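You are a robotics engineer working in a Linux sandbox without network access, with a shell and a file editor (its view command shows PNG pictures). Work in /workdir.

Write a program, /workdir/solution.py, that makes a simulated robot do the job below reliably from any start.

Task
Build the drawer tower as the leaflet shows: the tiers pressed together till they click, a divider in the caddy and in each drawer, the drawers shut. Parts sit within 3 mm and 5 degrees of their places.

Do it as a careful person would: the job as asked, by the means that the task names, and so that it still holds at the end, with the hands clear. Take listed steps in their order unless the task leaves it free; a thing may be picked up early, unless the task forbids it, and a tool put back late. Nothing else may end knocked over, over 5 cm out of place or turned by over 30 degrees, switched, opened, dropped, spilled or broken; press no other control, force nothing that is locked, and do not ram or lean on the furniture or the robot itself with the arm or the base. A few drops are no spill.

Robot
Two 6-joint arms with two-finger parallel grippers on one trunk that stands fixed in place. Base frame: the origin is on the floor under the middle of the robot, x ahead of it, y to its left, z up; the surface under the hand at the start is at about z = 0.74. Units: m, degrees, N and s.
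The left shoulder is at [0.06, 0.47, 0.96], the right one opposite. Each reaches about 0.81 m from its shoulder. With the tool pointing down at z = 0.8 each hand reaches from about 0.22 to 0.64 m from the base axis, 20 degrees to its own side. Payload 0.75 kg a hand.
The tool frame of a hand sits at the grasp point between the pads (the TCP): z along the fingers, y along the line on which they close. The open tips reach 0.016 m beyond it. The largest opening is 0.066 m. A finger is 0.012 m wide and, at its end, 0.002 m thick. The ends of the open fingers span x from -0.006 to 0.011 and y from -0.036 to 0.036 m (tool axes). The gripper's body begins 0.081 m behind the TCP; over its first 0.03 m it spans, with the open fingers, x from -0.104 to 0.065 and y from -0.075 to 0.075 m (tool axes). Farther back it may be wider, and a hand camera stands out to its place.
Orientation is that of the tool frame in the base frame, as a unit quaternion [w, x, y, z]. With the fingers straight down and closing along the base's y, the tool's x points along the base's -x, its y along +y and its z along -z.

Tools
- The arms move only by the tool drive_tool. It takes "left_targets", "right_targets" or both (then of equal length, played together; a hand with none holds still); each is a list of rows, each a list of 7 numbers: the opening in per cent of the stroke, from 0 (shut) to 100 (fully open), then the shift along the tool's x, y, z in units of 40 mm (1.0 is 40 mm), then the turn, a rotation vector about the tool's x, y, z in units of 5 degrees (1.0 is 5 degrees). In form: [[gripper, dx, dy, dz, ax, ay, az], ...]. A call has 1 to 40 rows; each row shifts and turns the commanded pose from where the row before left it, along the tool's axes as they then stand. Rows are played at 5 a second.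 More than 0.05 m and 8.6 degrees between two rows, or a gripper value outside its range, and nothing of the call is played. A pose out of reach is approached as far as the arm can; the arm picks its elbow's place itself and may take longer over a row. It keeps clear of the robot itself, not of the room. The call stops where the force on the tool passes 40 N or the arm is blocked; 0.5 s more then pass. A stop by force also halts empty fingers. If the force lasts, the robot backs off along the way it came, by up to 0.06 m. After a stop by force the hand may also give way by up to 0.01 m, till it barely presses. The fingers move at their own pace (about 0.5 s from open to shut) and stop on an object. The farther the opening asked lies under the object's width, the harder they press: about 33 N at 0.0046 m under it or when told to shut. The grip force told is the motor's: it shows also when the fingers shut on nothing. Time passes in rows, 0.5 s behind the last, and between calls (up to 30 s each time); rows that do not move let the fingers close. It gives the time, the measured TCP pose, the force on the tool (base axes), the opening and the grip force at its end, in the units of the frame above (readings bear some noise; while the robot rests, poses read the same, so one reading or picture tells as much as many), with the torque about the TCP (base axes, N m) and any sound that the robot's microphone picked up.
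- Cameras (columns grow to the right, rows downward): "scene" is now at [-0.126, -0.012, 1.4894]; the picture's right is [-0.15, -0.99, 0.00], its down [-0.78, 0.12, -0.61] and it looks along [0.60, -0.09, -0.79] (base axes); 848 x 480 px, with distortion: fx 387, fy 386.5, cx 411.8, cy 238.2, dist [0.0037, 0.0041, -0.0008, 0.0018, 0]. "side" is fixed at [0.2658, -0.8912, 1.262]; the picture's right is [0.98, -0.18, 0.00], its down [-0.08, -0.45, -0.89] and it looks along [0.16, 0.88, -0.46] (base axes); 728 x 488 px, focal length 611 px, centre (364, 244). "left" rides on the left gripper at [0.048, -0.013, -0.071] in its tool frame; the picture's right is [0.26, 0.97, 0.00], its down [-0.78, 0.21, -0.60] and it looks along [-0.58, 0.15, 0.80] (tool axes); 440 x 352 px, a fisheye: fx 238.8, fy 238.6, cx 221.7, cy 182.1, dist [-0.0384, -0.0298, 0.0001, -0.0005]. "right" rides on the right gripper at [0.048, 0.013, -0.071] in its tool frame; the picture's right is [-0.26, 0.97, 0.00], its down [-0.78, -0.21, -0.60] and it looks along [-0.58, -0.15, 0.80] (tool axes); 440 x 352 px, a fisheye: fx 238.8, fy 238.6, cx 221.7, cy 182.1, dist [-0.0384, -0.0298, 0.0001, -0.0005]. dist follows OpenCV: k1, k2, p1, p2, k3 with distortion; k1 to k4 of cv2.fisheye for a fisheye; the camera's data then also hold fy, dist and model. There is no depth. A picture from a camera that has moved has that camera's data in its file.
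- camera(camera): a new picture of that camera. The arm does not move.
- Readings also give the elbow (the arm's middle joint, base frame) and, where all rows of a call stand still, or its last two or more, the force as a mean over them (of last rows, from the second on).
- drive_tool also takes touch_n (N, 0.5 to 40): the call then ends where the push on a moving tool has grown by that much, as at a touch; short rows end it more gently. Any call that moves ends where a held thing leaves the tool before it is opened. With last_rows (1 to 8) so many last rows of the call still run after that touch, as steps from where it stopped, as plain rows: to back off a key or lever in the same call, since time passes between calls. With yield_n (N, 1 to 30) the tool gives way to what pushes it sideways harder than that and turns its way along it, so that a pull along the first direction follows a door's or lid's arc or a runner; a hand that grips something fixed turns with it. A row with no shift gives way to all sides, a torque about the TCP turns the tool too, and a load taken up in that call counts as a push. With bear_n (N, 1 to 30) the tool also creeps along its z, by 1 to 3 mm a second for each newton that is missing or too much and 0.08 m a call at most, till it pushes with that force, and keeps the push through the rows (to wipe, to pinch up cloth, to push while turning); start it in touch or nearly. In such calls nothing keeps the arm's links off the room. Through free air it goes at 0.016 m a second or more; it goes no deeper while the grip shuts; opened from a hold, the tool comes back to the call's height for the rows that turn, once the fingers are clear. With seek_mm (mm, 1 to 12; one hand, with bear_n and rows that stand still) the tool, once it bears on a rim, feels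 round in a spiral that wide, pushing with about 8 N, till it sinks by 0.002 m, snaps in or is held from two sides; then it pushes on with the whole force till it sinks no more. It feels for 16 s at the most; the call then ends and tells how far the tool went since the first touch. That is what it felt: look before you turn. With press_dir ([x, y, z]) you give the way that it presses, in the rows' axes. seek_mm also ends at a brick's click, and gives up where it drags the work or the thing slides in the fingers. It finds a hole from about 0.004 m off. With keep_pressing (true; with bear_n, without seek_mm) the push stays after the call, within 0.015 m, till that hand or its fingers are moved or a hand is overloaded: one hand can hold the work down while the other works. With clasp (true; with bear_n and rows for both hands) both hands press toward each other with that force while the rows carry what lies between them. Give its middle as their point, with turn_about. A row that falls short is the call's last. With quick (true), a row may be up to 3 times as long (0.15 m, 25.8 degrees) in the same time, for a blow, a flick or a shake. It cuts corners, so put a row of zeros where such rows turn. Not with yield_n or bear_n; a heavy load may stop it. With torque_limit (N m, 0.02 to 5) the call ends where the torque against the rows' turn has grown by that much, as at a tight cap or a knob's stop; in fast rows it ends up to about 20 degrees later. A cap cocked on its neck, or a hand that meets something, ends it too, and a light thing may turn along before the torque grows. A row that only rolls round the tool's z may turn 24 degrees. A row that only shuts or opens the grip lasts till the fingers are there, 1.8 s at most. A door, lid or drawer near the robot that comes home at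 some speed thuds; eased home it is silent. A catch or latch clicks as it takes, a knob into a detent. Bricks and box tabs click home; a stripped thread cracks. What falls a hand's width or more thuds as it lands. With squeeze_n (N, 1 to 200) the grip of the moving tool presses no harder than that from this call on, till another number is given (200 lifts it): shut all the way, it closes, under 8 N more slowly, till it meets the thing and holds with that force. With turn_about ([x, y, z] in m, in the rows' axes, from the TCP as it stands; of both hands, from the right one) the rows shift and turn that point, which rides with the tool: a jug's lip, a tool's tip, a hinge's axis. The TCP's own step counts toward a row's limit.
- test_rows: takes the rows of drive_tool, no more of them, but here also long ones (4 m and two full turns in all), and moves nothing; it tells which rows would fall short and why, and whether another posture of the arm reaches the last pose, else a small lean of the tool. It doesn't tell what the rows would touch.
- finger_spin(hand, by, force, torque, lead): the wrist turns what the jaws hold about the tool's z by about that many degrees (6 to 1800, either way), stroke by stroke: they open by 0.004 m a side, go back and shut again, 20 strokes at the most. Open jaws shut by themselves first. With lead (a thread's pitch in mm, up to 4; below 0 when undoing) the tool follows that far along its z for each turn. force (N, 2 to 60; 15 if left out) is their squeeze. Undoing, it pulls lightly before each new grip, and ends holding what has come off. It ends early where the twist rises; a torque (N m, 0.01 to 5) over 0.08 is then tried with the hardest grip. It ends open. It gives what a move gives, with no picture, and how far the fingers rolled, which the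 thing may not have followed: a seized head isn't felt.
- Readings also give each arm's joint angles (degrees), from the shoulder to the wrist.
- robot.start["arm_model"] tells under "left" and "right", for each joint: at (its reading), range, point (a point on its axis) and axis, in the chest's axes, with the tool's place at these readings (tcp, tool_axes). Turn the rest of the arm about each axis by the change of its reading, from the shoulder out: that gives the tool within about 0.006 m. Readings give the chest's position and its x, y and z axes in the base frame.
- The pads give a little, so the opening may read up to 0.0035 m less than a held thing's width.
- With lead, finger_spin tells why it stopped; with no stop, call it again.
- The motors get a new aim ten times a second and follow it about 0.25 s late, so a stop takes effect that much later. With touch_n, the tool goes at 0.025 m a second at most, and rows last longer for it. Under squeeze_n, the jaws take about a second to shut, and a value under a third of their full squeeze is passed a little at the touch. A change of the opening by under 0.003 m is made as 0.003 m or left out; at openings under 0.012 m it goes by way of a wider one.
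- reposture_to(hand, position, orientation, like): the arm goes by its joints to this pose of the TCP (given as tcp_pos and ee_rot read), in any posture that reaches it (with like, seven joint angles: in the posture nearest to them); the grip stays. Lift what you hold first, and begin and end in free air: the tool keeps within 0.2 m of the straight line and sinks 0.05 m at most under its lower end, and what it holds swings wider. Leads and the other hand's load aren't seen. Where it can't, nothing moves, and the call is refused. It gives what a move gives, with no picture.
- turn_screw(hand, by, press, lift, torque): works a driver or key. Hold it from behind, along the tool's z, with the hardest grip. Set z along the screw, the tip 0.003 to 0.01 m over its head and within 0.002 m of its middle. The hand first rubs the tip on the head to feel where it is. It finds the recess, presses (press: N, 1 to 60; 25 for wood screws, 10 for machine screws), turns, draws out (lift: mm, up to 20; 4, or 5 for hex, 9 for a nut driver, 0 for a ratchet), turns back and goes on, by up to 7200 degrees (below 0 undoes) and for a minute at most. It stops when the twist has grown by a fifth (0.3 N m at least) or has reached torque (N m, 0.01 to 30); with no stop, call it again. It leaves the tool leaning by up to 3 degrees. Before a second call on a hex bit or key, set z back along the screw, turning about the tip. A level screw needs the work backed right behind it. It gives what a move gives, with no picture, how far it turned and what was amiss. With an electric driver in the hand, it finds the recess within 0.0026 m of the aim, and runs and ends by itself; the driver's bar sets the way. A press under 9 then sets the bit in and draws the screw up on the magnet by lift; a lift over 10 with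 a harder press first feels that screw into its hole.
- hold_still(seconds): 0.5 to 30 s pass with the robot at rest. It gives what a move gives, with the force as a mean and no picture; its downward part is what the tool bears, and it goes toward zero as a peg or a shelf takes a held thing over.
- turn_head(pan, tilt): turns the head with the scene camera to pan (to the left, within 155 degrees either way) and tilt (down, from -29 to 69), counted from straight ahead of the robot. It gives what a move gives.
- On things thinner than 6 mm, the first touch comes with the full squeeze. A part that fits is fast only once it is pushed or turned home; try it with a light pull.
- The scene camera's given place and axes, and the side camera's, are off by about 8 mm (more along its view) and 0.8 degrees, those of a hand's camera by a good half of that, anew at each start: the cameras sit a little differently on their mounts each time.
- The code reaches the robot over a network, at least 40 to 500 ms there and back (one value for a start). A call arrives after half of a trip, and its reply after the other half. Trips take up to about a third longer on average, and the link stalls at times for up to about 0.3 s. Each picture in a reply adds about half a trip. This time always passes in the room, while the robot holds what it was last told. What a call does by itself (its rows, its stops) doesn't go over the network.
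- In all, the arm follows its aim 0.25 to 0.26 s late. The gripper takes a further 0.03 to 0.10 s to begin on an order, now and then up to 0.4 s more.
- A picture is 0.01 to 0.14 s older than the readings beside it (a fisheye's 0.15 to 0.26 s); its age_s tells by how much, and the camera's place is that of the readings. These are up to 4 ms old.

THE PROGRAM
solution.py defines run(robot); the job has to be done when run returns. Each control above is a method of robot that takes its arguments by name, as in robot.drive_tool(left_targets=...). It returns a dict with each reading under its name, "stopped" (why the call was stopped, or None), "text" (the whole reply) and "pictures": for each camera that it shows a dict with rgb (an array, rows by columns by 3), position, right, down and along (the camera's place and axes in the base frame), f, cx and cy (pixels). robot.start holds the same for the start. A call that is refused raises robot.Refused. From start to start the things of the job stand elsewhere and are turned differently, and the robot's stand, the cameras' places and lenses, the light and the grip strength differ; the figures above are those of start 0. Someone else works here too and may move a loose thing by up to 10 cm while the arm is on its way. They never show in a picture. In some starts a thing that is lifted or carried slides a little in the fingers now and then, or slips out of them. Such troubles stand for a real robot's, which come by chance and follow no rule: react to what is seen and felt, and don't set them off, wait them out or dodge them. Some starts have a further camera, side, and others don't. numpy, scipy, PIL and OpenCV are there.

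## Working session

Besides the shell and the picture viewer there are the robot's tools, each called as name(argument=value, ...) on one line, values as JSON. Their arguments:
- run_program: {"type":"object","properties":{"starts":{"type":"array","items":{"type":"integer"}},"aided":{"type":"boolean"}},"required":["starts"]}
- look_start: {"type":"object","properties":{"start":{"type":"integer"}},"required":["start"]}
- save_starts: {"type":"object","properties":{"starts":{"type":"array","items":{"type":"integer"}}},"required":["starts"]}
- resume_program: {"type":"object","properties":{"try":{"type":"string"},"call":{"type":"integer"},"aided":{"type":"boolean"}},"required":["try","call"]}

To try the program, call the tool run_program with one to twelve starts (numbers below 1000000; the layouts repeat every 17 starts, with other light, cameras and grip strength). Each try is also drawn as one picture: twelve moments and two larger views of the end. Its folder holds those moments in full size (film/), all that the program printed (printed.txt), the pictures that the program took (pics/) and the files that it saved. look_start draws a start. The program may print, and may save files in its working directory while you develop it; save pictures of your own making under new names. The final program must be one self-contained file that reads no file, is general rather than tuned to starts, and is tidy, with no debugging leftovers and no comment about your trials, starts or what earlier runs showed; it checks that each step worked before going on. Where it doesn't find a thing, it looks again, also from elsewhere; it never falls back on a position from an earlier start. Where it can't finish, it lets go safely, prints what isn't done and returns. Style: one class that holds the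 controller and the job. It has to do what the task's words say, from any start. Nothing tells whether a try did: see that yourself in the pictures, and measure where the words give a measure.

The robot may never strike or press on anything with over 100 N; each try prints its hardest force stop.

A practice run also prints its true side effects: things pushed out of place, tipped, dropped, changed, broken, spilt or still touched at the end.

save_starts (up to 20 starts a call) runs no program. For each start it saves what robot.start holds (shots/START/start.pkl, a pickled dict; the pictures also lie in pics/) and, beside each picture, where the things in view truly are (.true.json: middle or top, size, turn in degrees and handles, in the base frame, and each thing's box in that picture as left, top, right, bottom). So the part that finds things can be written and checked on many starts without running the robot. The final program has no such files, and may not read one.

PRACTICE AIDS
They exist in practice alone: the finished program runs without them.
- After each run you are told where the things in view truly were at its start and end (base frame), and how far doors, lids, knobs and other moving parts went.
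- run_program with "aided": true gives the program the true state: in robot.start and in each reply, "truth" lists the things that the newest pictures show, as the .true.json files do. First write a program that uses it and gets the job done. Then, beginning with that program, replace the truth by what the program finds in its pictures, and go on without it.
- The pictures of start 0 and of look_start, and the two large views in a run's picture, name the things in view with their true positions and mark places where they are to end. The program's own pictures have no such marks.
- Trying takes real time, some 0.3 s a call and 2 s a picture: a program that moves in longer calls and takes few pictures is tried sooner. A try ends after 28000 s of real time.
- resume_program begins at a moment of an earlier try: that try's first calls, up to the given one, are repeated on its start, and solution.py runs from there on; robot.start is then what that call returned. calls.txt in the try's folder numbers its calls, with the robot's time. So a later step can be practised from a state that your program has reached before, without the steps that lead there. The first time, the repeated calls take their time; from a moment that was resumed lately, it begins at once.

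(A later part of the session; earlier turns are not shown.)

```bash
cd /workdir; cat dev/src/5_handling.py
```

```text
    # ------------------------------------------------------------ taking and putting

    def all_grips(self, name, hands=HANDS):
        """The pinches of a part's walls: the tool's pose in the part's axes as it takes it, and as it then holds it.

        A divider too far off for a square pinch is taken askew by its very top, and comes square as it leaves its slot.
        """
        node, choices = self.nodes[name], []
        for rank, (x, y, rim, along) in enumerate(node.kind.walls):
            cants = range(-35, 36, 7) if 'divider' in name and rank == 0 else (0,)
            for hand, flip, lean, cant in itertools.product(hands, (0, 180), (0, -10, 10, -20, 20, -30, 30, -40, 40), cants):
                askew = cant != 0
                depth = 8 if askew else 11 if node.sort == 'purple divider' else 21
                pinch = shift(x * MM, y * MM, (rim - depth / 2) * MM) @ turn('z', (along + flip) * DEG)
                tool = shift(z=-depth / 2 * MM) @ turn('y', lean * DEG) @ DOWN @ pose(p=-TIP)
                choices.append(Record(hand=hand, hold=pinch @ tool, take=pinch @ turn('x', cant * DEG) @ tool,
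                                      askew=askew, opening=ASKEW_OPEN if askew else PINCH_OPEN,
                                      cost=0.15 * min(rank, 3) + (lean / 30)**2 + 2.4 * askew + (cant / 25)**2))
        return choices

    def usable(self, name, T, choices, taking=False, limit=None):
        """Those grips that an arm reaches, clear of all else, when the part is at T; the best first."""
        world, fit = self.obstacles(moved={} if self.nodes[name].parent in HANDS else {name: T}), []
        for choice in sorted(choices, key=lambda choice: choice.cost):
            q = self.posture(choice.hand, T @ (choice.take if taking else choice.hold))
            if leeway(q) < (0 if taking else 4 * DEG):
                continue
            openings = (choice.opening if taking else RELEASE_OPEN,) + (() if 'divider' in name else (10 * MM,))
            room = [self.clearance(self.spheres(choice.hand, q, opening, False), world) for opening in openings]
            if min(room) > 2 * MM:
                cost = choice.cost + (max(0, 55 * DEG - q[2]) / (25 * DEG))**2 + max(0, 1 - room[0] / (6 * MM))
                fit.append(Record(**{**vars(choice), 'cost': cost + 0.3 * (q[5] / np.pi)**2}))
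                if len(fit) == limit:
                    break
        return sorted(fit, key=lambda choice: choice.cost)

    def approach(self, name, wanted):
        """Brings open fingers over the best of the wanted grips, looking at the part on the way. Gives that grip."""
        choice = None
        for back in (70 * MM, 32 * MM, 32 * MM, 32 * MM):
            options = self.usable(name, self.place(name), wanted, True, 40)
            if not options:
                raise RuntimeError(f'there is no way to take the {name}')
            choice = next((c for c in options if choice and c.hand == choice.hand and c.take is choice.take), options[0])
            goal = self.place(name) @ choice.take
            if np.linalg.norm((goal - self.place(OTHER[choice.hand]))[:3, 3]) < 0.35:
                self.park(OTHER[choice.hand])
            self.travel(choice.hand, self.posture(choice.hand, goal @ shift(z=-back)), STROKE)
            self.expect(choice.hand, name)
            if back < 50 * MM and (abs(gap(goal, self.place(name) @ choice.take)) < spread(8, 6)).all():
                return choice
        raise RuntimeError(f'the {name} does not stay in place')

    def pinch(self, name, wanted):
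        """Shuts the fingers on a part in the best of the wanted grips. Gives that grip as it has turned out."""
        choice = self.approach(name, wanted)
        hand, goal = choice.hand, self.place(name) @ choice.take
        self.glide(hand, goal @ shift(z=-26 * MM), grip=choice.opening)
        self.glide(hand, goal @ shift(z=-7 * MM))
        self.creep(hand, goal, spread([2, 1.5, 2.01], 2))
        for _ in range(3):
            error = gap(goal, self.place(hand)) * [1, 0, 1, 0, 1, 0]
            opening = self.set_grip(hand, 0, squeeze=3 if choice.askew else 200)
            if 0.8 * MM < opening < (14 if choice.askew else 9) * MM:
                choice.hold = nudge(choice.hold, error)
                return choice
            self.set_grip(hand, PINCH_OPEN)
            if opening < 14 * MM or 'divider' not in name:
                break
            self.settle(hand, shift(z=5 * MM) @ self.place(hand), spread(1.5, 2))  # they have caught the holder
        self.nodes[name].sure = False
        raise RuntimeError(f'the fingers have missed the {name}')

    def pick(self, name, wanted):
        """Takes a part by the best of the wanted grips and lifts it."""
        choice = self.pinch(name, wanted)
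        hand, up = choice.hand, self.place(name)[:3, 2]
        if choice.askew:
            self.draw_out(name, hand)
        self.add(name, hand, inv(choice.hold), spread(0.2, 0.2), self.nodes[name].sort)
        self.loosen(name, self.sliding(name, *((7, 7) if choice.askew else (2, 2.5))))
        self.glide(hand, pose(p=up * 20 * MM) @ self.place(hand), 3 * MM)
        self.glide(hand, shift(z=25 * MM) @ self.place(hand) @ shift(z=-10 * MM))
        if choice.askew:
            self.measure(self.snap(hand), name)

    def way_out(self, name):
        """The pose of a divider's holder, turned so that x points away from the board's middle."""
        holder = self.nodes[self.nodes[name].parent].T
        return self.place('board') @ holder @ turn('z', np.pi * (holder[0, 0] * holder[0, 3] < 0))

    def in_slot(self, name):
        """How much of a divider's length is in its holder."""
        return self.nodes[name].kind.high[0] + HALF_HOLDER - (inv(self.way_out(name)) @ self.place(name))[0, 3]

    def draw_out(self, name, hand):
        """Draws a divider that is pinched askew out of the end of its slot, in which it would jam if lifted."""
        start, way, stroke = self.place(hand), self.way_out(name)[:3, 0], self.in_slot(name) + 14 * MM
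        self.nodes[name].sure = False
        for _ in range(int(stroke / (6 * MM)) + 8):
            gone = (self.place(hand) - start)[:3, 3] @ way
            if gone > stroke:
                return self.set_grip(hand, 0)
            self.glide(hand, pose(p=way * (gone + 8 * MM)) @ start, 4 * MM)
        self.set_grip(hand, ASKEW_OPEN)
        raise RuntimeError(f'the {name} does not come out of its holder')

    def prod(self, name, spot, way, distance):
        """Pushes a part that far with the left hand's shut fingertips, at a spot and along a way given in its axes.

        Tells whether the hand could get there.
        """
        hand, here, run_up = 'left', self.place(name), 9 * MM
        pushed = here @ pose(p=way * distance) @ inv(here)
        before, after = self.obstacles(), self.obstacles(moved={part: pushed @ self.place(part) for part in self.family(name)})

        def tool(progress, up=0):
            T = pose(axes) @ pose(p=-TIP) @ shift(z=6 * MM)
            fingers = apply(T, np.vstack([FINGER, FINGER * [1, -1, 1]]))
            lead = (fingers[fingers[:, 2] < 5 * MM] @ way).max()
            return self.place(name) @ pose(p=spot + way * (progress - lead)) @ T @ shift(z=-up)

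        def free(T, opening, world):
            q = self.posture(hand, T)
            return leeway(q) > ease * DEG and q[2] > LOWEST[2] + 5 * ease * DEG \
                and self.clearance(self.spheres(hand, q, opening), world) > 4 * MM

        for ease, lean, azimuth, roll in itertools.product((2, 0, -2), range(0, 70, 4), range(0, 360, 10), range(0, 360, 90)):
            z = -(turn('z', azimuth * DEG) @ turn('y', lean * DEG))[:3, 2]
            x = unit(np.cross(way, z))
            axes = np.c_[x, np.cross(z, x), z] @ turn('z', roll * DEG)[:3, :3]
            if free(tool(-run_up), 0, before) and free(tool(distance - run_up), 0, after) \
                    and free(tool(-run_up, 30 * MM), STROKE, before):
                break
        else:
            return False
        self.travel(hand, self.posture(hand, tool(-run_up, 30 * MM)), STROKE)
        if 'divider' in name:
            self.expect(hand, name)
        self.set_grip(hand, 0)
        self.glide(hand, tool(-run_up, 4 * MM))
        self.settle(hand, tool(-run_up), spread(2, 1.5))
        for progress in np.linspace(0, distance, int(distance / (14 * MM)) + 2):
            self.glide(hand, tool(progress), 4 * MM)
        self.glide(hand, tool(distance - run_up, 4 * MM))
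        self.withdraw(hand, 35 * MM)
        self.nodes[name].T = self.nodes[name].T @ pose(p=way * distance)
        self.loosen(name, np.diag(spread(0.5 + 5 * abs(way), [1, 0.1, 2])**2))
        return True

    def release(self, name, parent, height):
        """Lets go of a part that stands at that height in its new parent's axes, and draws the hand away."""
        hand = self.nodes[name].parent
        self.lay_flat(name, parent, height)
        self.set_grip(hand, RELEASE_OPEN)
        self.withdraw(hand)

    def withdraw(self, hand, distance=50 * MM):
        self.glide(hand, self.place(hand) @ shift(z=-distance), 10 * MM)
        self.resync(hand)

    def put(self, name, T):
        """Sets a held box down on the board."""
        hand = self.nodes[name].parent
        self.travel(hand, self.posture(hand, T @ shift(z=36 * MM) @ self.place(hand, name)))
        self.settle(name, T @ shift(z=21 * MM), spread([3, 3, 4], 1.5))
        self.glide(name, T @ shift(z=-4 * MM), 4 * MM)
        self.release(name, 'board', -self.nodes[name].kind.low[2])
        self.set_grip(hand, STROKE)
        self.expect(hand, name)

    def footprints(self, names):
        return {name: apply(self.place(name), self.nodes[name].kind.coarse.points) for name in names}

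    @staticmethod
    def within(points, T, low, high):
        local = apply(inv(T), points)[:, :2]
        return ((local > low) & (local < high)).all(1).any()

    def on_board(self, T, margin):
        return (abs(apply(inv(self.place('board')), T[:3, 3])[:2]) < BOARD - margin).all()

    def free_places(self, name, zones=()):
        """Level poses for a box on free places of the board, off the tower's site and these zones; the handiest first."""
        kind, here, board = self.nodes[name].kind, self.place(name), self.place('board')
        taken = [points[::4] for points in self.footprints(set(self.parts()) - set(self.family(name))).values()]
        taken += [apply(T, lattice(low + 5 * MM, high - 5 * MM, 0.02)) for T, (low, high) in [(self.site, SITE), *zones]]
        spots = apply(board, lattice(0.03 - BOARD, BOARD - 0.03, 0.012))
        reach = cdist(spots[:, :2], [SHOULDER[hand][:2] for hand in HANDS]).min(1)
        inside = (BOARD - abs(apply(inv(board), spots)[:, :2])).min(1)
        cost = np.linalg.norm(spots - here[:3, 3], axis=1) + 3 * np.maximum(0, reach - 0.48) + 3 * np.maximum(0, 0.06 - inside)
        places = []
        for angle in np.arange(0, 360, 15) * DEG:
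            axes = turn('z', angle)[:3, :2]
            low, high = (spots @ axes + end[:2] for end in (kind.low, kind.high))
            room = np.maximum(low[:, None] - np.vstack(taken) @ axes, np.vstack(taken) @ axes - high[:, None]).max(2).min(1)
            swing = abs((angle - heading(here) + np.pi) % (2 * np.pi) - np.pi)
            total = cost + 0.03 * swing + 15 * np.maximum(0, 18 * MM - room)
            places += [(total[k], *spots[k, :2], angle) for k in np.flatnonzero(room > 6 * MM)]
        return (self.level(*place[1:], -kind.low[2]) for place in sorted(places))

    def relocate(self, name, wanted, zones=()):
        """Puts a box on a free place, if it can be on one where one of the wanted grips takes it."""
        now = self.usable(name, self.place(name), self.all_grips(name), True)
        places = list(self.free_places(name, zones)) if now else []
        for T in itertools.chain((T for T in places if self.usable(name, T, wanted, True, 1)), places):
            both = self.usable(name, T, now, limit=12)
            if both:
                self.pick(name, both)
                return self.put(name, T)
        raise RuntimeError(f'there is no way to bring the {name} to a free place')

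    def present_grip(self, name):
        hand = self.nodes[name].parent
        return [Record(hand=hand, hold=self.place(hand, name), cost=0)]

    def set_down(self, name):
        for T in self.free_places(name):
            if self.usable(name, T, self.present_grip(name)):
                return self.put(name, T)
        raise RuntimeError(f'there is no free place for the {name}')

    def grips_for(self, name, uses, hands=HANDS, choices=None):
        choices = choices or self.all_grips(name, hands)
        for T in uses:
            choices = self.usable(name, T, choices)
        return choices

    def swivel(self, name, uses):
        """Turns a divider between the pads, by standing it on the board, if the grip will not do at these poses."""
        hand = self.nodes[name].parent
        hold, pad = self.place(hand, name), pose(p=TIP) @ shift(z=-5 * MM)
        if self.grips_for(name, uses, choices=self.present_grip(name)):
            return
        choices = [Record(hand=hand, hold=hold @ pad @ turn('y', a * DEG) @ inv(pad), cost=(a / 20)**2) for a in range(-45, 46, 5)]
        for choice in self.grips_for(name, uses, choices=choices)[:1]:
            for T in itertools.islice((T for T in self.free_places(name) if self.usable(name, T, [choice])), 1):
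                self.travel(hand, self.posture(hand, T @ shift(z=45 * MM) @ choice.hold))
                for _ in range(2):
                    self.glide(hand, T @ shift(z=-3 * MM) @ choice.hold, 4 * MM)
                self.nodes[name].T = inv(choice.hold)
                self.loosen(name, self.sliding(name, 3, 4))
                self.glide(hand, shift(z=45 * MM) @ self.place(hand))

    def fetch(self, name, uses, hands=HANDS):
        """Gets a box into a grip that will do at all the poses where it is to be used."""
        if self.nodes[name].parent in HANDS:
            if self.nodes[name].parent in hands and self.grips_for(name, uses, choices=self.present_grip(name)):
                return
            self.set_down(name)
        wanted = self.grips_for(name, uses, hands)
        if not self.usable(name, self.place(name), wanted, True, 1):
            self.relocate(name, wanted)
        self.pick(name, wanted)

    # ------------------------------------------------------------ fitting one part to another

    def spectate(self, name, target, poses, view):
        """Sets the other hand's camera to watch a held part, out of its way to these poses on the target.

        The view is (focus, azimuth, elevation, distance) in the target's axes.
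        """
        hand, T = self.nodes[name].parent, self.place(target)
        postures = [self.posture(hand, T @ local @ self.place(hand, name)) for local in poses]
        coming = np.vstack([self.spheres(hand, q, RELEASE_OPEN) for q in postures])
        focus, azimuth, elevation, distance = view
        azimuth += (0, 20, -20)[self.troubles % 3]
        self.watch(OTHER[hand], apply(T, focus), heading(T) + azimuth * DEG, elevation * DEG, distance, coming)

    def bring(self, name, target, poses, view, own=False):
        """Brings a held part to the first of its poses on the target, with the other hand's camera watching."""
        hand = self.nodes[name].parent
        self.park(hand)
        self.spectate(name, target, poses, view)
        self.expect(OTHER[hand], target)
        self.travel(hand, self.posture(hand, self.place(target) @ poses[0] @ self.place(hand, name)))
        self.loosen(name, self.sliding(name, 1, 1))
        self.observe(name, target, own)

    def observe(self, name, target, own=False):
        """Measures a held part and its target together. Gives the part's pose in the target's axes."""
        hand, seen = self.nodes[name].parent, set()
        parts = (name,) if self.covers(name, target) else (target, name)
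        for camera in (OTHER[hand], hand)[:1 + own]:
            pic = self.snap(camera)
            self.loosen(name, self.sliding(name, 0.15, 0.15))
            seen |= {part for part in parts if self.see(pic, part)}
        for part in set(parts) - seen:
            raise RuntimeError(f'the {part} is not where it should be')
        return self.place(name, target)

    def covers(self, name, target):
        """Tells whether a tier hangs so close over another that it hides the rim."""
        return name in TIERS and self.place(name, target)[2, 3] < TIER + 60 * MM

    def align(self, name, target, local, tolerance, own=False):
        """Moves a held part till the cameras show it at a pose on its target."""
        for _ in range(3):
            self.creep(name, self.place(target) @ local, tolerance)
            self.observe(name, target, own)
            if (abs(gap(self.place(name, target), local)) < 2.5 * tolerance).all():
                break

    def touched(self, name, target):
        """After a contact both the held part and the tower may have given way."""
        root = self.root(target)
        self.loosen(name, self.sliding(name, 0.7, 1))
        self.loosen(root, self.sliding(root, 1.5, 1))
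```

```bash
cd /workdir; cat dev/src/6_job.py
```

```text
    # ------------------------------------------------------------ the leaflet's steps

    def find_parts(self):
        """Calibrates the hands' cameras, and finds the board and all parts."""
        for hand in HANDS:
            if not self.calibrate(hand, prepare(self.robot.start['pictures'][hand])):
                self.calibrate(hand, self.snap(hand))
        self.robot.turn_head(pan=0, tilt=50)
        for pic in self.overviews():
            if 'board' not in self.nodes:
                self.add('board', None, find_board(pic, self.place(pic.camera)), spread([30, 30, 1.5], [0.1, 0.1, 3]))
                self.assume('board', pic.camera, self.place('board', pic.camera), spread([5, 5, 1e3], [1e3, 1e3, 1]))
            self.survey(pic)
            missing = [sort for sort, count in PARTS.items() if len(self.parts(sort)) < count]
            if not missing:
                break
        else:
            raise RuntimeError(f'a {missing[0]} is nowhere to be found')
        for name in sorted(self.loose(), key=lambda name: -abs(self.centre(name)[1])):
            if not self.nodes[name].sure or self.nodes[name].lead < CLEAR_LEAD:
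                self.inspect(name)

    def blockers(self, site, prints):
        """The things on the tower's site and in the drawers' lane, but for one drawer that can be the first in."""
        on_site, in_lane = ([name for name, points in prints.items() if self.within(points, site, *zone)]
                            for zone in (SITE, LANE))
        spare = [name for name in in_lane if self.nodes[name].sort == 'drawer' and name not in on_site][:1]
        return [name for name in dict.fromkeys(on_site + in_lane) if name not in spare]

    def choose_site(self):
        """A place for the tower that both arms reach well, its front to the left, with little to clear away."""
        prints = self.footprints(set(self.parts()) - {BASE})
        sites = []
        for x, y, a in itertools.product(np.arange(0.27, 0.47, 0.015), np.arange(-0.12, 0.121, 0.015), range(150, 211, 10)):
            T = self.level(x, y, a * DEG, PLUG)
            if self.on_board(T, 0.075):
                blockers = self.blockers(T, prints)
                if all(self.nodes[self.root(name)].sort != 'holder' for name in blockers):
                    reach = sum((max(0, np.linalg.norm((x, y) - SHOULDER[hand][:2]) - 0.53) / 0.04)**2 for hand in HANDS)
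                    sites.append((len(blockers) + reach + ((a - 180) / 25)**2, T))
        if not sites:
            raise RuntimeError('there is no place for the tower')
        return min(sites, key=lambda site: site[0])[1]

    def clear(self, names, *zones):
        """Moves boxes off the site and these zones, each to where the hand that needs it later can take it."""
        for name in names:
            hand, use = ('left', shift(0, -OUT, FLOOR)) if 'drawer' in name else ('right', shift(z=2 * TIER))
            self.relocate(name, self.grips_for(name, [self.site @ use], (hand,)), zones)

    def clear_site(self):
        for name in filter(None, map(self.held, HANDS)):
            self.set_down(name)
        self.clear(self.blockers(self.site, self.footprints(set(self.loose()) - {BASE})), (self.site, LANE))

    def found_tower(self):
        """Stands the lowest casing where both arms can work on it."""
        if self.site is None:
            self.home = self.site = self.choose_site()
        self.clear_site()
        self.fetch(BASE, [self.site])
        self.put(BASE, self.site)

    def drawer_in(self, casing):
        return self.held(casing, 'drawer') or self.held(casing, 'shut drawer')

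    def add_drawer(self, casing):
        if not self.drawer_in(casing):
            self.fit_drawer(casing)
        self.shut(casing)

    def add_divider(self, tier):
        box = self.drawer_in(tier) or tier
        if not self.held(box):
            self.fit_divider(box)
        if box != tier:
            self.shut(tier)

    def add_tier(self, name, lower):
        if not self.clicked(name):
            self.stack(name, lower)
        if not self.clicked(name):
            self.press(name)
        self.assume(name, lower, shift(z=TIER), spread([0.3, 0.3, 1e3], [1e3, 1e3, 0.2]))
        self.add(name, lower, shift(z=TIER), spread(0.3, 0.2), name)
        self.loosen(BASE, self.sliding(BASE, 3, 2))

    def clicked(self, name):
        """Tells whether all joints of the tower up to this tier have been heard to click."""
        return self.clicks >= TIERS.index(name)

    def fit_drawer(self, casing):
        """Slides a drawer into a casing, most of the way."""
        name = self.held('left', 'drawer')
        if name is None:
            self.clear_site()
            prints = self.footprints(self.loose('drawer'))
            name = min(prints, key=lambda n: (not self.within(prints[n], self.site, *LANE),
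                                              np.linalg.norm(self.centre(n) - self.site[:3, 3])))
        entry, deep = shift(0, -OUT, FLOOR + 5 * MM), shift(0, -AJAR, FLOOR + 0.5 * MM)
        self.fetch(name, [self.place(casing) @ T for T in (entry, deep)], ('left',))
        tolerance = spread([0.7, 2, 1.1], [0.7, 0.8, 0.5])
        poses = [shift(0, -6 * MM, 20 * MM) @ entry, entry, shift(y=32 * MM) @ entry]
        self.bring(name, casing, poses, ((0, -0.06, 0.025), -90, 55, 0.165))
        for x, z in ((0, 0), (0, 2), (1.2, 0), (-1.2, 0)):
            start = shift(x * MM, 0, z * MM) @ entry
            self.align(name, casing, shift(0, -4 * MM, 4 * MM) @ start, spread([1, 2, 1.5], 1))
            self.align(name, casing, start, tolerance)
            self.creep(name, self.place(casing) @ shift(y=14 * MM) @ start, tolerance, 5 * MM)
            self.glide(name, self.place(casing) @ shift(x * MM, 32 * MM, -6.5 * MM) @ entry, 3 * MM)
            self.touched(name, casing)
            if self.observe(name, casing)[1, 3] > 21 * MM - OUT:
                break
            self.glide(name, self.place(casing) @ shift(0, -6 * MM, 6 * MM) @ entry, 5 * MM)
            self.touched(name, casing)
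            self.observe(name, casing)
        else:
            raise RuntimeError(f'the {name} does not go into the {casing}')
        self.spectate(name, casing, [poses[-1], deep, shift(z=50 * MM) @ deep], ((0, -0.02, 0.025), -90, 45, 0.2))
        for T in (shift(y=-48 * MM) @ deep, deep):
            self.glide(name, self.place(casing) @ T, 4 * MM)
            self.touched(name, casing)
            if self.observe(name, casing)[1, 3] < T[1, 3] - 15 * MM:
                raise RuntimeError(f'the {name} sticks in the {casing}')
        self.release(name, casing, FLOOR)

    def shut(self, casing):
        """Shuts a drawer by pinching its front to the casing's crossbar; a tower that has strayed is drawn back by it."""
        name = self.drawer_in(casing)
        choices = [Record(hand=hand, hold=shift(x * MM, -57.8 * MM, 29 * MM) @ turn('z', flip * DEG) @ turn('y', lean * DEG)
                          @ DOWN @ pose(p=-TIP), cost=(lean / 30)**2 + (hand == 'right'))
                   for hand, x, flip, lean in itertools.product(HANDS, (-19, 19), (0, 180), (0, -15, 15, -30, 30))]
        reached = [(c.cost + 0.3 * np.linalg.norm(q - self.arms[c.hand].q), c) for c in choices
                   for q in [self.posture(c.hand, self.place(casing) @ c.hold)] if leeway(q) > 5 * DEG]
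        if not reached:
            raise RuntimeError(f'the front of the {name} is out of reach')
        choice = min(reached, key=lambda pair: pair[0])[1]
        hand, ajar = choice.hand, np.clip(self.place(name, casing)[1, 3], -40 * MM, 0)
        over = self.place(casing) @ shift(y=ajar / 2) @ choice.hold
        self.park(OTHER[hand])
        self.travel(hand, self.posture(hand, over @ shift(z=-40 * MM)), min(STROKE, 32 * MM - ajar))
        self.glide(hand, over)
        self.glide(hand, self.place(casing) @ choice.hold, 3 * MM, grip=26 * MM)
        self.settle(hand, self.place(casing) @ choice.hold, spread([3, 1, 2.5], [2, 2, 1]))
        opening = self.set_grip(hand, 0, 5)
        strayed = gap(self.place(BASE), self.home) * [1, 1, 0, 0, 0, 1]
        if 2 * MM < opening < 7 * MM and (abs(strayed) > spread(22, 10)).any():
            self.glide(hand, nudge(self.place(BASE), strayed) @ self.place(hand, BASE), 3 * MM)
            self.nodes[BASE].T = nudge(self.nodes[BASE].T, strayed)
            self.loosen(BASE, self.sliding(BASE, 4, 3))
        self.set_grip(hand, RELEASE_OPEN + 4 * MM)
        self.withdraw(hand)
        self.loosen(BASE, self.sliding(BASE, 1.5, 1.5))
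        if opening > 7 * MM:
            raise RuntimeError(f'the {name} does not shut')
        self.add(name, casing, shift(0, -1 * MM, FLOOR), spread(0.2, 0.15), 'shut drawer')

    def take_divider(self, name, ways):
        """Takes a divider so that it can go one of these ways, having made room if it needs drawing out lengthwise."""
        wanted = [grip for way in ways for grip in self.grips_for(name, way)]
        options = self.usable(name, shift(8 * MM) @ self.place(name), wanted, True, 40)
        if options and not options[0].askew:
            return self.pick(name, [grip for grip in wanted if not grip.askew])
        zone = self.way_out(name)
        prints = self.footprints(box for box in self.loose() if box != BASE and 'divider' not in box)
        self.clear([box for box, points in prints.items() if self.within(points, zone, *WAY_OUT)], (zone, WAY_OUT))
        if self.in_slot(name) > 26 * MM:
            way = np.array([np.sign(zone[:3, 0] @ self.place(name)[:3, 0]), 0, 0])
            length, _, height = self.nodes[name].kind.high
            self.prod(name, [0, 0, height - 3 * MM] - length * way, way, self.in_slot(name) - 14 * MM)
        self.pick(name, wanted)

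    def fit_divider(self, box):
        """Lowers a divider into the slots of a drawer or the caddy."""
        sort = 'yellow divider' if box == 'caddy' else 'purple divider'
        y, ribs_top, rim = SLOT[self.nodes[box].sort]
        ways = [[shift(0, y, z) @ turn('z', flip) for z in (rim + 18 * MM, ribs_top + 5 * MM, FLOOR)] for flip in (0, np.pi)]
        name = self.held('left', sort) or self.held('right', sort)
        if name is None:
            name = min(self.loose(sort), key=lambda name: self.centre(name)[0])
            self.take_divider(name, [[self.place(box) @ T for T in way] for way in ways])
        hand = self.nodes[name].parent

        def handiness(way):
            q = self.posture(hand, self.place(box) @ way[-1] @ self.place(hand, name))
            return min(leeway(q), 10 * DEG) - 0.02 * abs(q[5])

        poses = max(ways, key=handiness)
        _, hover, seat = poses
        self.swivel(name, [self.place(box) @ T for T in poses])
        self.bring(name, box, poses, ((0, y, ribs_top), -90 if hand == 'left' else 90, 50, 0.165), True)
        tolerance = spread([0.7, 0.7, 1.5], [1.5, 1, 0.6])
        ahead = MM if hand == 'left' else -MM
        for x, y in ((0, 0), (0, 0), (1, -1), (-1, 1), (1, 1), (-1, -1)):
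            start = shift(x * MM, (y - 2.5) * ahead) @ hover
            self.align(name, box, shift(z=rim - ribs_top) @ start, 1.5 * tolerance, True)
            self.align(name, box, start, tolerance, True)
            self.creep(name, self.place(box) @ shift(z=-2.5 * MM) @ start, tolerance)
            for depth in (9.5, 14):
                self.glide(name, self.place(box) @ shift(0, 4.5 * ahead, -depth * MM) @ start, 2 * MM)
            self.touched(name, box)
            ends = apply(self.observe(name, box, True), [[-0.04, 0, 0], [0.04, 0, 0]])
            if ends[:, 2].max() < ribs_top - 2.5 * MM:
                break
            self.glide(name, shift(z=rim - ribs_top + 22 * MM) @ self.place(name))
            self.touched(name, box)
            self.observe(name, box, True)
        else:
            raise RuntimeError(f'the {name} does not go into its slots')
        self.glide(name, self.place(box) @ shift(z=-2 * MM) @ seat, 3 * MM)
        self.release(name, box, FLOOR)
        self.add(name, box, seat, spread(0.2, 0.15), sort)
        self.loosen(BASE, self.sliding(BASE, 2, 2))
        self.expect(OTHER[hand], box)

    def stack(self, name, lower):
        """Sets a casing or the caddy on the tier below: the front edge of its plug goes in first and finds the crossbar."""
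        def hung(back, up, tilt, inward=0):
            edge = shift(0, -HALF_DEPTH, -PLUG)
            return shift(inward * MM, back * MM, TIER + up * MM) @ edge @ turn('x', tilt * DEG) @ inv(edge)

        poses, tolerance = [hung(7.5, 38, 4), hung(7.5, 19, 4), hung(0, 0, 0)], spread([0.6, 1, 1.5], [1, 0.8, 0.6])
        self.fetch(name, [self.place(lower) @ T for T in poses[1:]], ('right',))
        self.bring(name, lower, poses, ((0, 0, TIER + 30 * MM), 90, 50, 0.19))
        self.align(name, lower, hung(7.5, 26, 4), 1.5 * tolerance)
        self.align(name, lower, poses[1], tolerance)
        self.creep(name, self.place(lower) @ hung(7.5, 7, 4), tolerance)
        for way in ((7.5, 0, 4), (-2, -1, 4, 2), (-2.5, -3, 0, 2), (-2.5, -3, 0, 1)):  # as it pushes, the arm gives way outward
            self.glide(name, self.place(lower) @ hung(*way), 2 * MM)
        self.release(name, lower, TIER + 1 * MM)
        self.add(name, lower, shift(z=TIER + 1 * MM), spread([1, 1, 2], [2, 2, 1]), name)
        self.nodes[BASE].T = self.nodes[BASE].T @ shift(y=-4 * MM)
        self.loosen(BASE, self.sliding(BASE, 4, 2))
        self.attach(name, 'board')
        seen = self.measure(self.snap('left'), name, stray=self.sliding(name, 6, 5))
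        if not seen or (abs(gap(poses[-1], self.place(name, lower))) > spread([5, 5, 5], [2, 2, 4])).any():
            raise RuntimeError(f'the {name} sits on the rim of the {lower}')

    def press(self, name):
        """Presses on the middle of a tier's floor with shut fingers till it clicks."""
        T, hand = self.place(name), 'right'
        arm, away = self.arms[hand], np.arctan2(*(T[:2, 3] - SHOULDER[hand][:2])[::-1])
        spot = pose(p=apply(T, [0, -0.012 * (name == 'caddy'), FLOOR])) @ turn('z', away)
        for lean in (0, 10, 20, 30):
            tool = spot @ turn('y', -lean * DEG) @ DOWN @ pose(p=-TIP)
            if self.posture(hand, tool)[2] > 58 * DEG:
                break
        self.park(OTHER[hand])
        self.travel(hand, self.posture(hand, shift(z=80 * MM) @ tool), 0)
        self.glide(hand, shift(z=15 * MM) @ tool)
        self.creep(hand, shift(z=4 * MM) @ tool, spread([2, 2, 2.1], 3))
        felt = self.glide(hand, tool, 3 * MM)[f'{hand}_force']
        _, places, axes = chain(hand, arm.q)
        per_newton = np.cross(axes, apply(tool, TIP) - places) @ [0, 0, -1] / STIFFNESS
        asked = 0
        while not self.clicked(name) and np.linalg.norm(felt) < 34 and asked < 45:
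            more = np.clip((34 - np.linalg.norm(felt)) / 3, 1.5, 5)
            felt = self.drive(hand, [arm.q + per_newton * more] * 2)[f'{hand}_force']
            asked += more
        print('>>> press', asked, felt, gap(tool, self.place(hand)) / spread(1, 1))
        self.drive(hand, [arm.q - per_newton * asked * k / 6 for k in range(1, 7)])
        self.glide(hand, shift(z=80 * MM) @ self.place(hand))
        self.resync(hand)
        if not self.clicked(name):
            raise RuntimeError(f'the {name} does not click')

    def finish(self):
        """Pushes home the drawers, which the work above them has shaken, and checks that they are shut."""
        if not self.clicked(TIERS[-1]):
            self.press(TIERS[-1])
        self.drawers_ajar()
        for level in (2, 1, 0):
            self.prod(BASE, KNOB_FRONT + [0, 0, level * TIER], np.array([0, 1, 0]), 6 * MM)
        ajar = self.drawers_ajar()
        self.park()
        if ajar:
            raise RuntimeError(f'the {ajar[0]} is not shut')

    def drawers_ajar(self):
        """Looks at the tower's front from the side. Gives the drawers that stand out."""
        T, drawers = self.place(BASE), self.parts('shut drawer')
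        self.watch('left', apply(T, [0, -0.04, 1.5 * TIER]), heading(T) + 140 * DEG, 35 * DEG, 0.19)
        pic = self.snap('left')
        self.see(pic, BASE)
        out = {}
        for name in drawers:
            fit = self.fit(pic, [name], np.diag(spread([0, 4, 0], 0)**2))
            out[name] = -gap(self.place(name, pic.camera), fit.T)[1] if fit else 0
        print('>>> ajar', out)
        return [name for name in drawers if out[name] > 3 * MM]

    def get_clear(self):
        """Takes both hands out of any contact, and looks at what they hold."""
        for hand, arm in self.arms.items():
            self.resync(hand)
            name = self.held(hand)
            if name in TIERS[1:] and self.clicked(name):
                self.release(name, TIERS[TIERS.index(name) - 1], TIER)
                continue
            if not self.in_free_air(hand):
                if name is None:
                    self.set_grip(hand, max(arm.grip, RELEASE_OPEN))
                    self.withdraw(hand)
                    continue
                x, y, _ = self.place(name, BASE)[:3, 3]
                if self.nodes[name].sort == 'drawer' and abs(x) < 20 * MM and -OUT - 8 * MM < y < 0:
                    self.glide(name, self.place(name) @ shift(y=-OUT - 8 * MM - y), 5 * MM)
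                self.glide(hand, shift(z=60 * MM) @ self.place(hand))
            if name:
                self.loosen(name, self.sliding(name, 5, 8))
                if 'divider' in name:
                    self.see(self.snap(hand), name)

    def attempt(self, step, *arguments):
        """Does a step, after a trouble anew from how things then stand. Gives whether it is done."""
        for again in range(TRIES):
            try:
                if again:
                    self.get_clear()
                if self.done:
                    self.review()
                if self.done > 1:
                    self.site = self.place(BASE)
                step(*arguments)
                return True
            except (RuntimeError, self.robot.Refused) as trouble:
                print(f'Trouble: {trouble}.')
                self.troubles += 1
                if self.site is not None and self.nodes[BASE].parent == 'board':
                    self.nodes[BASE].sure = False
        return False

    def let_go(self):
        """Sets down whatever the hands hold, and takes them away."""
        for _ in range(3):
            try:
                self.get_clear()
                for name in filter(None, map(self.held, HANDS)):
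                    self.set_down(name)
                return self.park()
            except (RuntimeError, self.robot.Refused) as trouble:
                print(f'Trouble: {trouble}.')

    def build(self):
        steps = [('finding the parts', self.find_parts), ('setting up the white casing', self.found_tower)]
        for lower, upper in zip(TIERS, TIERS[1:]):
            steps += [(f'the drawer in the {lower}', self.add_drawer, lower),
                      (f'the divider in the {lower}', self.add_divider, lower),
                      (f'the {upper} on the {lower}', self.add_tier, upper, lower)]
        steps += [('the divider in the caddy', self.add_divider, TIERS[-1]), ('shutting the drawers', self.finish)]
        while self.done < len(steps) and self.attempt(*steps[self.done][1:]):
            self.done += 1
        if self.done < len(steps):
            self.let_go()
            print('Not done: ' + ', '.join(step[0] for step in steps[self.done:]) + '.')


def run(robot):
    TowerBuilder(robot).build()
```

```bash
cd /workdir; cat dev/src/3_belief.py
```

```text
# ---------------------------------------------------------------- the controller and the job

PARTS = {'white casing': 1, 'caddy': 1, 'pink casing': 1, 'teal casing': 1, 'drawer': 3,
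         'purple divider': 3, 'yellow divider': 1}
TIERS = ('white casing', 'pink casing', 'teal casing', 'caddy')
BASE = TIERS[0]
TRIES = 8
FAIR_FIT, GOOD_FIT = 0.42, 0.5
CLEAR_LEAD = 0.12              # how much better a box has to fit one way round than the other
PINCH_OPEN, ASKEW_OPEN, RELEASE_OPEN = 28 * MM, 20 * MM, 16 * MM
OUT, AJAR = 128 * MM, 22 * MM  # how far a drawer stands out before it enters, and when it is let go
SITE, LANE = np.array([[[-64, -70], [64, 78]], [[-60, -214], [60, -58]]]) * MM  # kept free, in the tower's axes
WAY_OUT = np.array([[-50, -125], [160, 125]]) * MM  # kept free where a divider is drawn out of its holder lengthwise
SLOT = {'shut drawer': np.array([1, 30.5, 43.5]) * MM, 'caddy': np.array([8, 42.5, 51]) * MM}  # y, top of ribs, rim above


class TowerBuilder:
    """Keeps a belief about the arms, cameras and parts, moves the arms by it, and does the leaflet's steps."""

    def __init__(self, robot):
        self.robot = robot
        self.covariance = np.zeros((0, 0))
        self.nodes = {}
        self.arms = {}
        self.head = pose()
        self.home = self.site = None  # where the tower is meant to stand, and where it stands
        self.done = self.troubles = self.clicks = 0
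        for hand in HANDS:
            q = self.read_joints(robot.start, hand)
            self.arms[hand] = Record(q=q, aim=q, way=np.zeros(6), slack=SLACK, grip=STROKE,
                                     opening=robot.start[f'{hand}_opening'], bias=np.zeros(12), slots=self.extend(np.r_[OFFSET, WANDER]))
            mount = inv(chain(hand, q)[0]) @ prepare(robot.start['pictures'][hand]).read
            self.add(f'{hand} camera', hand, mount, spread(4, 0.5))
        self.add('scene camera', 'head', pose(), spread(9, 0.8))

    # ------------------------------------------------------------ belief: a tree of poses with one covariance

    def extend(self, deviations):
        n = len(self.covariance)
        self.covariance = np.pad(self.covariance, (0, len(deviations)))
        self.covariance[n:, n:] = np.diag(deviations**2)
        return slice(n, n + len(deviations))

    def add(self, name, parent, T, deviations, kind=None):
        """Enters a thing at the pose T in its parent's axes, forgetting all that was known of it."""
        slots = self.nodes[name].slots if name in self.nodes else self.extend(deviations)
        self.covariance[slots] = self.covariance[:, slots] = 0
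        self.covariance[slots, slots] = np.diag(deviations**2)
        self.nodes[name] = Record(parent=parent, T=T, slots=slots, kind=KINDS.get(kind), sort=kind, sure=True, lead=1)

    def linearised(self, name):
        """A thing's pose in the base frame, and how it moves with the errors of the belief."""
        if name in self.nodes:
            node = self.nodes[name]
            T, J = self.linearised(node.parent)
            T = T @ node.T
            J[:, node.slots] += adjoint(T)
            return T, J
        J = np.zeros((6, len(self.covariance)))
        if name not in HANDS:
            return (self.head if name == 'head' else pose()), J
        arm = self.arms[name]
        T, places, axes = chain(name, arm.q + self.offsets(name))
        J[:, arm.slots] = np.tile(np.c_[np.cross(places, axes), axes].T, 2)
        return T, J

    def offsets(self, hand):
        return self.arms[hand].bias.reshape(2, 6).sum(0)

    def place(self, name, frame=None):
        return inv(self.linearised(frame)[0]) @ self.linearised(name)[0]

    def sensitivity(self, name, frame):
        T, J = self.linearised(name)
        return adjoint(inv(T)) @ (J - self.linearised(frame)[1])

    def doubt(self, name, frame):
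        H = self.sensitivity(name, frame)
        return H @ self.covariance @ H.T

    def fuse(self, name, frame, T, information, evidence=0):
        """Takes in a measurement that a thing lies at T in the axes of another."""
        H = self.sensitivity(name, frame)
        gain = self.covariance @ H.T @ np.linalg.inv(information @ self.doubt(name, frame) + np.eye(6))
        change = gain @ (information @ gap(self.place(name, frame), T) + evidence)
        self.covariance -= gain @ information @ H @ self.covariance
        self.covariance = (self.covariance + self.covariance.T) / 2
        for node in self.nodes.values():
            node.T = nudge(node.T, change[node.slots])
        for arm in self.arms.values():
            arm.bias = arm.bias + change[arm.slots]

    def assume(self, name, frame, T, deviations):
        self.fuse(name, frame, T, np.diag(deviations**-2))

    def sliding(self, name, mm, degrees):
        """The covariance of a slide by about that much: between the pads if the thing is held, else on its seat."""
        node = self.nodes[name]
        if node.parent not in HANDS:
            return np.diag(spread(mm * np.array([1, 1, 0.05]), degrees * np.array([0.05, 0.05, 1]))**2)
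        carry = adjoint(inv(node.T)) * spread(mm * np.array([1, 0.08, 1]), degrees * np.array([0.15, 1, 0.15]))
        return carry @ carry.T

    def loosen(self, name, covariance):
        slots = self.nodes[name].slots
        self.covariance[slots, slots] += covariance

    def attach(self, name, parent):
        """From now on the thing moves with this parent."""
        node, change = self.nodes[name], np.eye(len(self.covariance))
        change[node.slots] = self.sensitivity(name, parent)
        self.covariance = change @ self.covariance @ change.T
        node.T, node.parent = self.place(name, parent), parent

    def lay_flat(self, name, parent, height):
        """The thing stands level in its parent's axes, with its origin at that height."""
        self.attach(name, parent)
        self.loosen(name, np.diag(spread([1.5, 1.5, 5], [5, 5, 1.5])**2))
        T = self.nodes[name].T
        self.assume(name, parent, shift(*T[:2, 3], height) @ turn('z', heading(T)),
                    spread([1e3, 1e3, 0.2], [0.15, 0.15, 1e3]))

    def parts(self, sort=None):
        return [name for name, node in self.nodes.items() if node.kind and sort in (None, node.sort)]

    def family(self, name):
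        """A thing and all that rides on it."""
        return [name] + [part for child in self.parts() if self.nodes[child].parent == name for part in self.family(child)]

    def root(self, name):
        parent = self.nodes[name].parent
        return self.root(parent) if parent in self.parts() else name

    def held(self, holder, sort=None):
        """What a hand or a part holds, if anything."""
        return next((name for name in self.parts(sort) if self.nodes[name].parent == holder), None)

    def loose(self, sort=None):
        """The parts that stand on the board or in their holders."""
        return [name for name in self.parts(sort) if self.nodes[name].sort != 'holder'
                and self.nodes[name].parent in ('board', *self.parts('holder'))]

    def centre(self, name):
        kind = self.nodes[name].kind
        return apply(self.place(name), (kind.low + kind.high) / 2)

    def lying(self, kind, xy):
        """The likely height of a loose part at that place, and how unsure its height and tilt are."""
        inside = (BOARD - abs(apply(inv(self.place('board')), [*xy, BOARD_TOP])[:2])).min()
        if inside > 25 * MM:
            return -kind.low[2], 0.3, 0.2
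        return -kind.low[2] - BOARD_THICKNESS * np.clip(0.3 - inside / 0.1, 0, 1), 5, 4

    def suppose(self, name, sort, T, mm, degrees):
        """Enters a loose part as standing at about the place and heading of T, yet to be seen from close by."""
        height, rise, tilt = self.lying(KINDS[sort], T[:2, 3])
        self.add(name, 'board', inv(self.place('board')) @ self.level(*T[:2, 3], heading(T), height),
                 spread([mm, mm, rise], [tilt, tilt, degrees]), sort)
        self.nodes[name].sure, self.nodes[name].lead = False, 0

    def level(self, x, y, angle, height):
        """A level pose on the board, given in the base frame."""
        board = self.place('board')
        local = inv(board) @ shift(x, y, BOARD_TOP) @ turn('z', angle)
        return board @ shift(*local[:2, 3], height) @ turn('z', heading(local))

    # ------------------------------------------------------------ looking

    def snap(self, camera):
        time.sleep(0.25)  # a picture is up to that much older than its readings
        pic = prepare(self.robot.camera(camera=camera)['pictures'][camera])
        pic.camera = f'{camera} camera'
        if camera == 'scene':
            self.head = pic.read
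            return pic
        for side, back in itertools.product((-1, 1), range(0, 44, 4)):
            piece = (FINGER[back:back + 8] + [0, self.arms[camera].opening / 2, 0]) * [1, side, 1]
            outline = cv2.convexHull(project(pic, apply(self.place(camera, pic.camera), piece)).astype(np.int32))
            cv2.polylines(cv2.fillConvexPoly(pic.blind, outline, 1), [outline], True, 1, 7)
        return pic

    def calibrate(self, hand, pic):
        """Learns where a hand's camera sits from the fingertips in its picture."""
        camera = f'{hand} camera'
        mount = self.place(camera, hand)
        error, contrast = locate_fingertips(pic, mount, self.arms[hand].opening)
        if contrast > 0.22:
            tip = pose(p=TIP)
            carry = adjoint(inv(tip))
            self.fuse(hand, camera, inv(mount) @ pose(p=error), carry.T @ np.diag(spread(0.8, 1e3)**-2) @ carry)
        return contrast > 0.22

    def neighbours(self, pic, T, group):
        """The things that may hide a group which lies at T in the camera's axes."""
        seen = [(self.nodes[name].kind, self.place(name, pic.camera)) for name in self.parts() if name not in group]
        return [(kind, place) for kind, place in seen if np.linalg.norm(place[:3, 3] - T[:3, 3]) < 0.2]

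    def fit(self, pic, group, stray=0, step=pose()):
        """Fits a rigid group of things to a picture, about a step from where the first is believed to be."""
        T = self.place(group[0], pic.camera)
        covariance = self.doubt(group[0], pic.camera) + np.diag(spread(1.2, 0.8)**2) + stray
        return locate(pic, [(self.nodes[name].kind, self.place(name, group[0])) for name in group],
                      self.neighbours(pic, T, group), [T @ step], covariance)

    def orient(self, pic, name):
        """Weighs whether a box stands as believed or turned half round, and turns the belief if so."""
        node = self.nodes[name]
        if node.lead > CLEAR_LEAD or 'divider' in name:
            return
        half = node.kind.half_turn
        fits = [self.fit(pic, [name], step=step) for step in (pose(), half)]
        if all(fits) and max(fit.score for fit in fits) > GOOD_FIT:
            node.lead += fits[0].score - fits[1].score
        if node.lead < 0:
            node.T, node.lead = node.T @ half, -node.lead
            carry = np.eye(len(self.covariance))
            carry[node.slots, node.slots] = adjoint(half)
            self.covariance = carry @ self.covariance @ carry.T

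    def measure(self, pic, name, group=None, stray=None):
        """Fits a thing to a picture and takes the result in. Gives the fit's score, or 0 if it was not seen.

        With stray, a covariance, it is also sought that much farther off, and if it is held, farther down.
        """
        group, held = group or self.family(name), self.nodes[name].parent in HANDS
        fit, strayed = self.fit(pic, group), False
        score = fit.score if fit else 0
        good, better = (0.66, 0.12) if 'divider' in name else (0.72, 0.06)
        if stray is not None and score < good:
            wider = self.fit(pic, group, stray, shift(z=-4 * MM * held))
            if wider and wider.score > max(GOOD_FIT, score + better):
                fit, strayed = wider, True
        if fit is None or fit.score < FAIR_FIT:
            return 0

        def surprise():
            step = gap(self.place(name, pic.camera), fit.T)
            return step @ np.linalg.solve(fit.information @ self.doubt(name, pic.camera) + np.eye(6), fit.information @ step)

        self.surprise = surprise()
        if strayed or (stray is not None and held and surprise() > 25):
            self.loosen(name, stray)
        trust = min(1, 20 / (surprise() + 1e-9))**2
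        self.fuse(name, pic.camera, fit.T, trust * fit.information, trust * fit.evidence)
        return fit.score

    def see(self, pic, name):
        """Measures a part with the boxes that it belongs to, allowing for slides. Gives the score, as measure does."""
        root = self.root(name)
        if self.nodes[root].sort == 'holder':
            return self.measure(pic, name, stray=np.diag(spread([10, 3, 0], 0)**2) if self.in_slot(name) < 50 * MM else None)
        group = [part for part in self.family(root) if part == root or 'divider' not in part]
        return self.measure(pic, root, group, self.sliding(root, 6, 5))

    def expect(self, camera, name):
        """Measures a part in a new picture; if it is not there, it has to be found anew."""
        pic = self.snap(camera)
        self.orient(pic, name)
        if not self.see(pic, name):
            self.nodes[self.root(name)].sure = False
            raise RuntimeError(f'the {name} is not where it should be')

    def in_view(self, pic, name):
        """The share of a thing that is neither outside the picture nor behind the robot's fingers."""
        points = apply(self.place(name, pic.camera), self.nodes[name].kind.coarse.points)
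        return (in_sight(pic, project(pic, points)) & (points[:, 2] > 0.01)).mean()

    def inspect(self, name):
        """Looks closely at a loose thing with a hand's camera, and at its neighbours in the same picture."""
        node = self.nodes[name]
        hand = min(HANDS, key=lambda hand: np.linalg.norm(self.centre(name) - SHOULDER[hand]) + 0.25 * bool(self.held(hand)))
        for swing, elevation in ((0, 50), (35, 60), (-35, 45)):
            T, target = self.place(name), self.centre(name)
            x, y, _ = T[:3, 1] * np.sign(T[:3, 1] @ (target - SHOULDER[hand]))
            self.watch(hand, target, np.arctan2(y, x) + swing * DEG, elevation * DEG, 0.22)
            pic = self.snap(hand)
            seen = {part: apply(inv(self.place(pic.camera)), self.centre(part)) for part in self.loose()}
            for part in sorted(seen, key=lambda part: np.linalg.norm(seen[part]) + ('divider' in part)):
                distance = np.linalg.norm(seen[part])
                if part == name or (distance < 0.29 and seen[part][2] > 0.7 * distance and self.in_view(pic, part) > 0.6):
                    self.orient(pic, part)
                    if self.see(pic, part) > (FAIR_FIT if 'divider' in part else GOOD_FIT + 0.05):
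                        self.nodes[part].sure = True
            if node.sure and (node.lead > CLEAR_LEAD or 'divider' in name):
                break
        return node.sure

    def detect(self, pic, sort, count):
        """The likeliest places of boxes of one sort that no known thing accounts for, as fits to a picture."""
        kind, camera = KINDS[sort], self.place(pic.camera)
        unsure = [name for name in self.loose() if not self.nodes[name].sure]
        known = [self.centre(name)[:2] for name in self.loose() if name not in unsure and 'divider' not in name]
        mask = coloured(colour_map(pic, camera, BOARD_TOP + 0.02, self.place('board')), kind.colour)
        fits = []
        for xy in blobs(mask, 0.05, count + 4):
            height, _, tilt = self.lying(kind, xy)
            guesses = [inv(camera) @ shift(*xy, BOARD_TOP + height) @ turn('z', a) for a in np.arange(0, 360, 20) * DEG]
            if all(np.linalg.norm(xy - place) > 0.06 for place in known):
                fits.append(locate(pic, [(kind, pose())], self.neighbours(pic, guesses[0], unsure), guesses,
                                   np.diag(spread([12, 12, 3], [2 + tilt / 2] * 2 + [8])**2)))
        return sorted((fit for fit in fits if fit and fit.size > 20 and fit.score > 0.45), key=lambda fit: -fit.score)

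    def enter(self, name, sort, pic, fit):
        """Enters a loose part where a fit shows it."""
        self.suppose(name, sort, self.place(pic.camera) @ fit.T, 30, 10)
        self.fuse(name, pic.camera, fit.T, fit.information / 4)

    def new_name(self, sort):
        return sort if PARTS[sort] == 1 else f'{sort} {len(self.parts(sort)) + 1}'

    def survey(self, pic):
        """Enters the boxes, and the dividers in their holders, that a picture shows and that are still wanted."""
        missing = {sort: count - len(self.parts(sort)) for sort, count in PARTS.items() if len(self.parts(sort)) < count}
        boxes = [(fit, sort) for sort, count in missing.items() if 'divider' not in sort
                 for fit in self.detect(pic, sort, count)]
        for fit, sort in sorted(boxes, key=lambda box: -box[0].score):
            xy = (self.place(pic.camera) @ fit.T)[:2, 3]
            taken = any(np.linalg.norm(self.centre(name)[:2] - xy) < 0.075 for name in self.loose() if 'divider' not in name)
            if not taken and len(self.parts(sort)) < PARTS[sort]:
                self.enter(self.new_name(sort), sort, pic, fit)
        board = self.place('board')
        for sort in filter(lambda sort: 'divider' in sort, missing):
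            colours = colour_map(pic, self.place(pic.camera), BOARD_TOP + 0.6 * KINDS[sort].high[2], board)
            for xy, angle in strips(coloured(colours, KINDS[sort].colour) * over(board, 0)):
                taken = any(np.linalg.norm(self.centre(name)[:2] - xy) < 0.025 for name in self.parts(sort))
                if not taken and len(self.parts(sort)) < PARTS[sort]:
                    name = self.new_name(sort)
                    holder = f'holder of {name}'
                    self.add(holder, 'board', inv(board) @ self.level(*xy, angle, 0), spread([30, 30, 0.2], [0.2, 0.2, 5]), 'holder')
                    self.assume(holder, pic.camera, self.place(holder, pic.camera), spread([4, 4, 1e3], 1e3))
                    self.add(name, holder, pose(), spread([0.5, 0.3, 0.2], [1, 0.2, 0.3]), sort)
                    self.nodes[name].sure = False

    def overviews(self):
        """Pictures of the work: from the head, and then from each hand over its half of the board."""
        self.park()
        yield self.snap('scene')
        for hand, side in zip(HANDS, (-1, 1)):
            self.watch(hand, apply(self.place('board'), [side * 0.17, 0, 0]), side * 40 * DEG, 65 * DEG, 0.36)
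            yield self.snap(hand)
            self.park()

    def find(self, name):
        """Seeks a box that has been moved or has fallen, first in overviews and then where it was last."""
        node, last = self.nodes[name], self.place(name)
        if (len(self.family(name)) > 1 or node.T[2, 3] > TIER) and self.inspect(name):
            return True
        if len(self.family(name)) > 1:
            self.park()
            self.measure(self.snap('scene'), name, stray=self.sliding(name, 50, 10))
            return self.inspect(name)
        for pic in self.overviews():
            camera = self.place(pic.camera)
            fits = self.detect(pic, node.sort, PARTS[node.sort])
            for fit in sorted(fits, key=lambda fit: np.linalg.norm(gap(camera @ fit.T, last)[:2]) - fit.score)[:2]:
                ways = (camera @ fit.T, camera @ fit.T @ node.kind.half_turn)
                self.suppose(name, node.sort, min(ways, key=lambda T: abs(gap(T, last)[5])), 8, 5)
                if self.inspect(name):
                    return True
            self.suppose(name, node.sort, last, 15, 12)
            if self.inspect(name):
                return True
        return False

    def review(self):
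        """Looks over the board, and finds anew whatever is no longer where it was."""
        self.park()
        pic = self.snap('scene')
        for name in self.loose():
            if 'divider' not in name and self.nodes[name].sure:
                self.nodes[name].sure = self.measure(pic, name) > GOOD_FIT
        for name in self.loose():
            if not self.nodes[name].sure and not (self.inspect(name) if 'divider' in name else self.find(name)):
                raise RuntimeError(f'the {name} is nowhere to be found')
```

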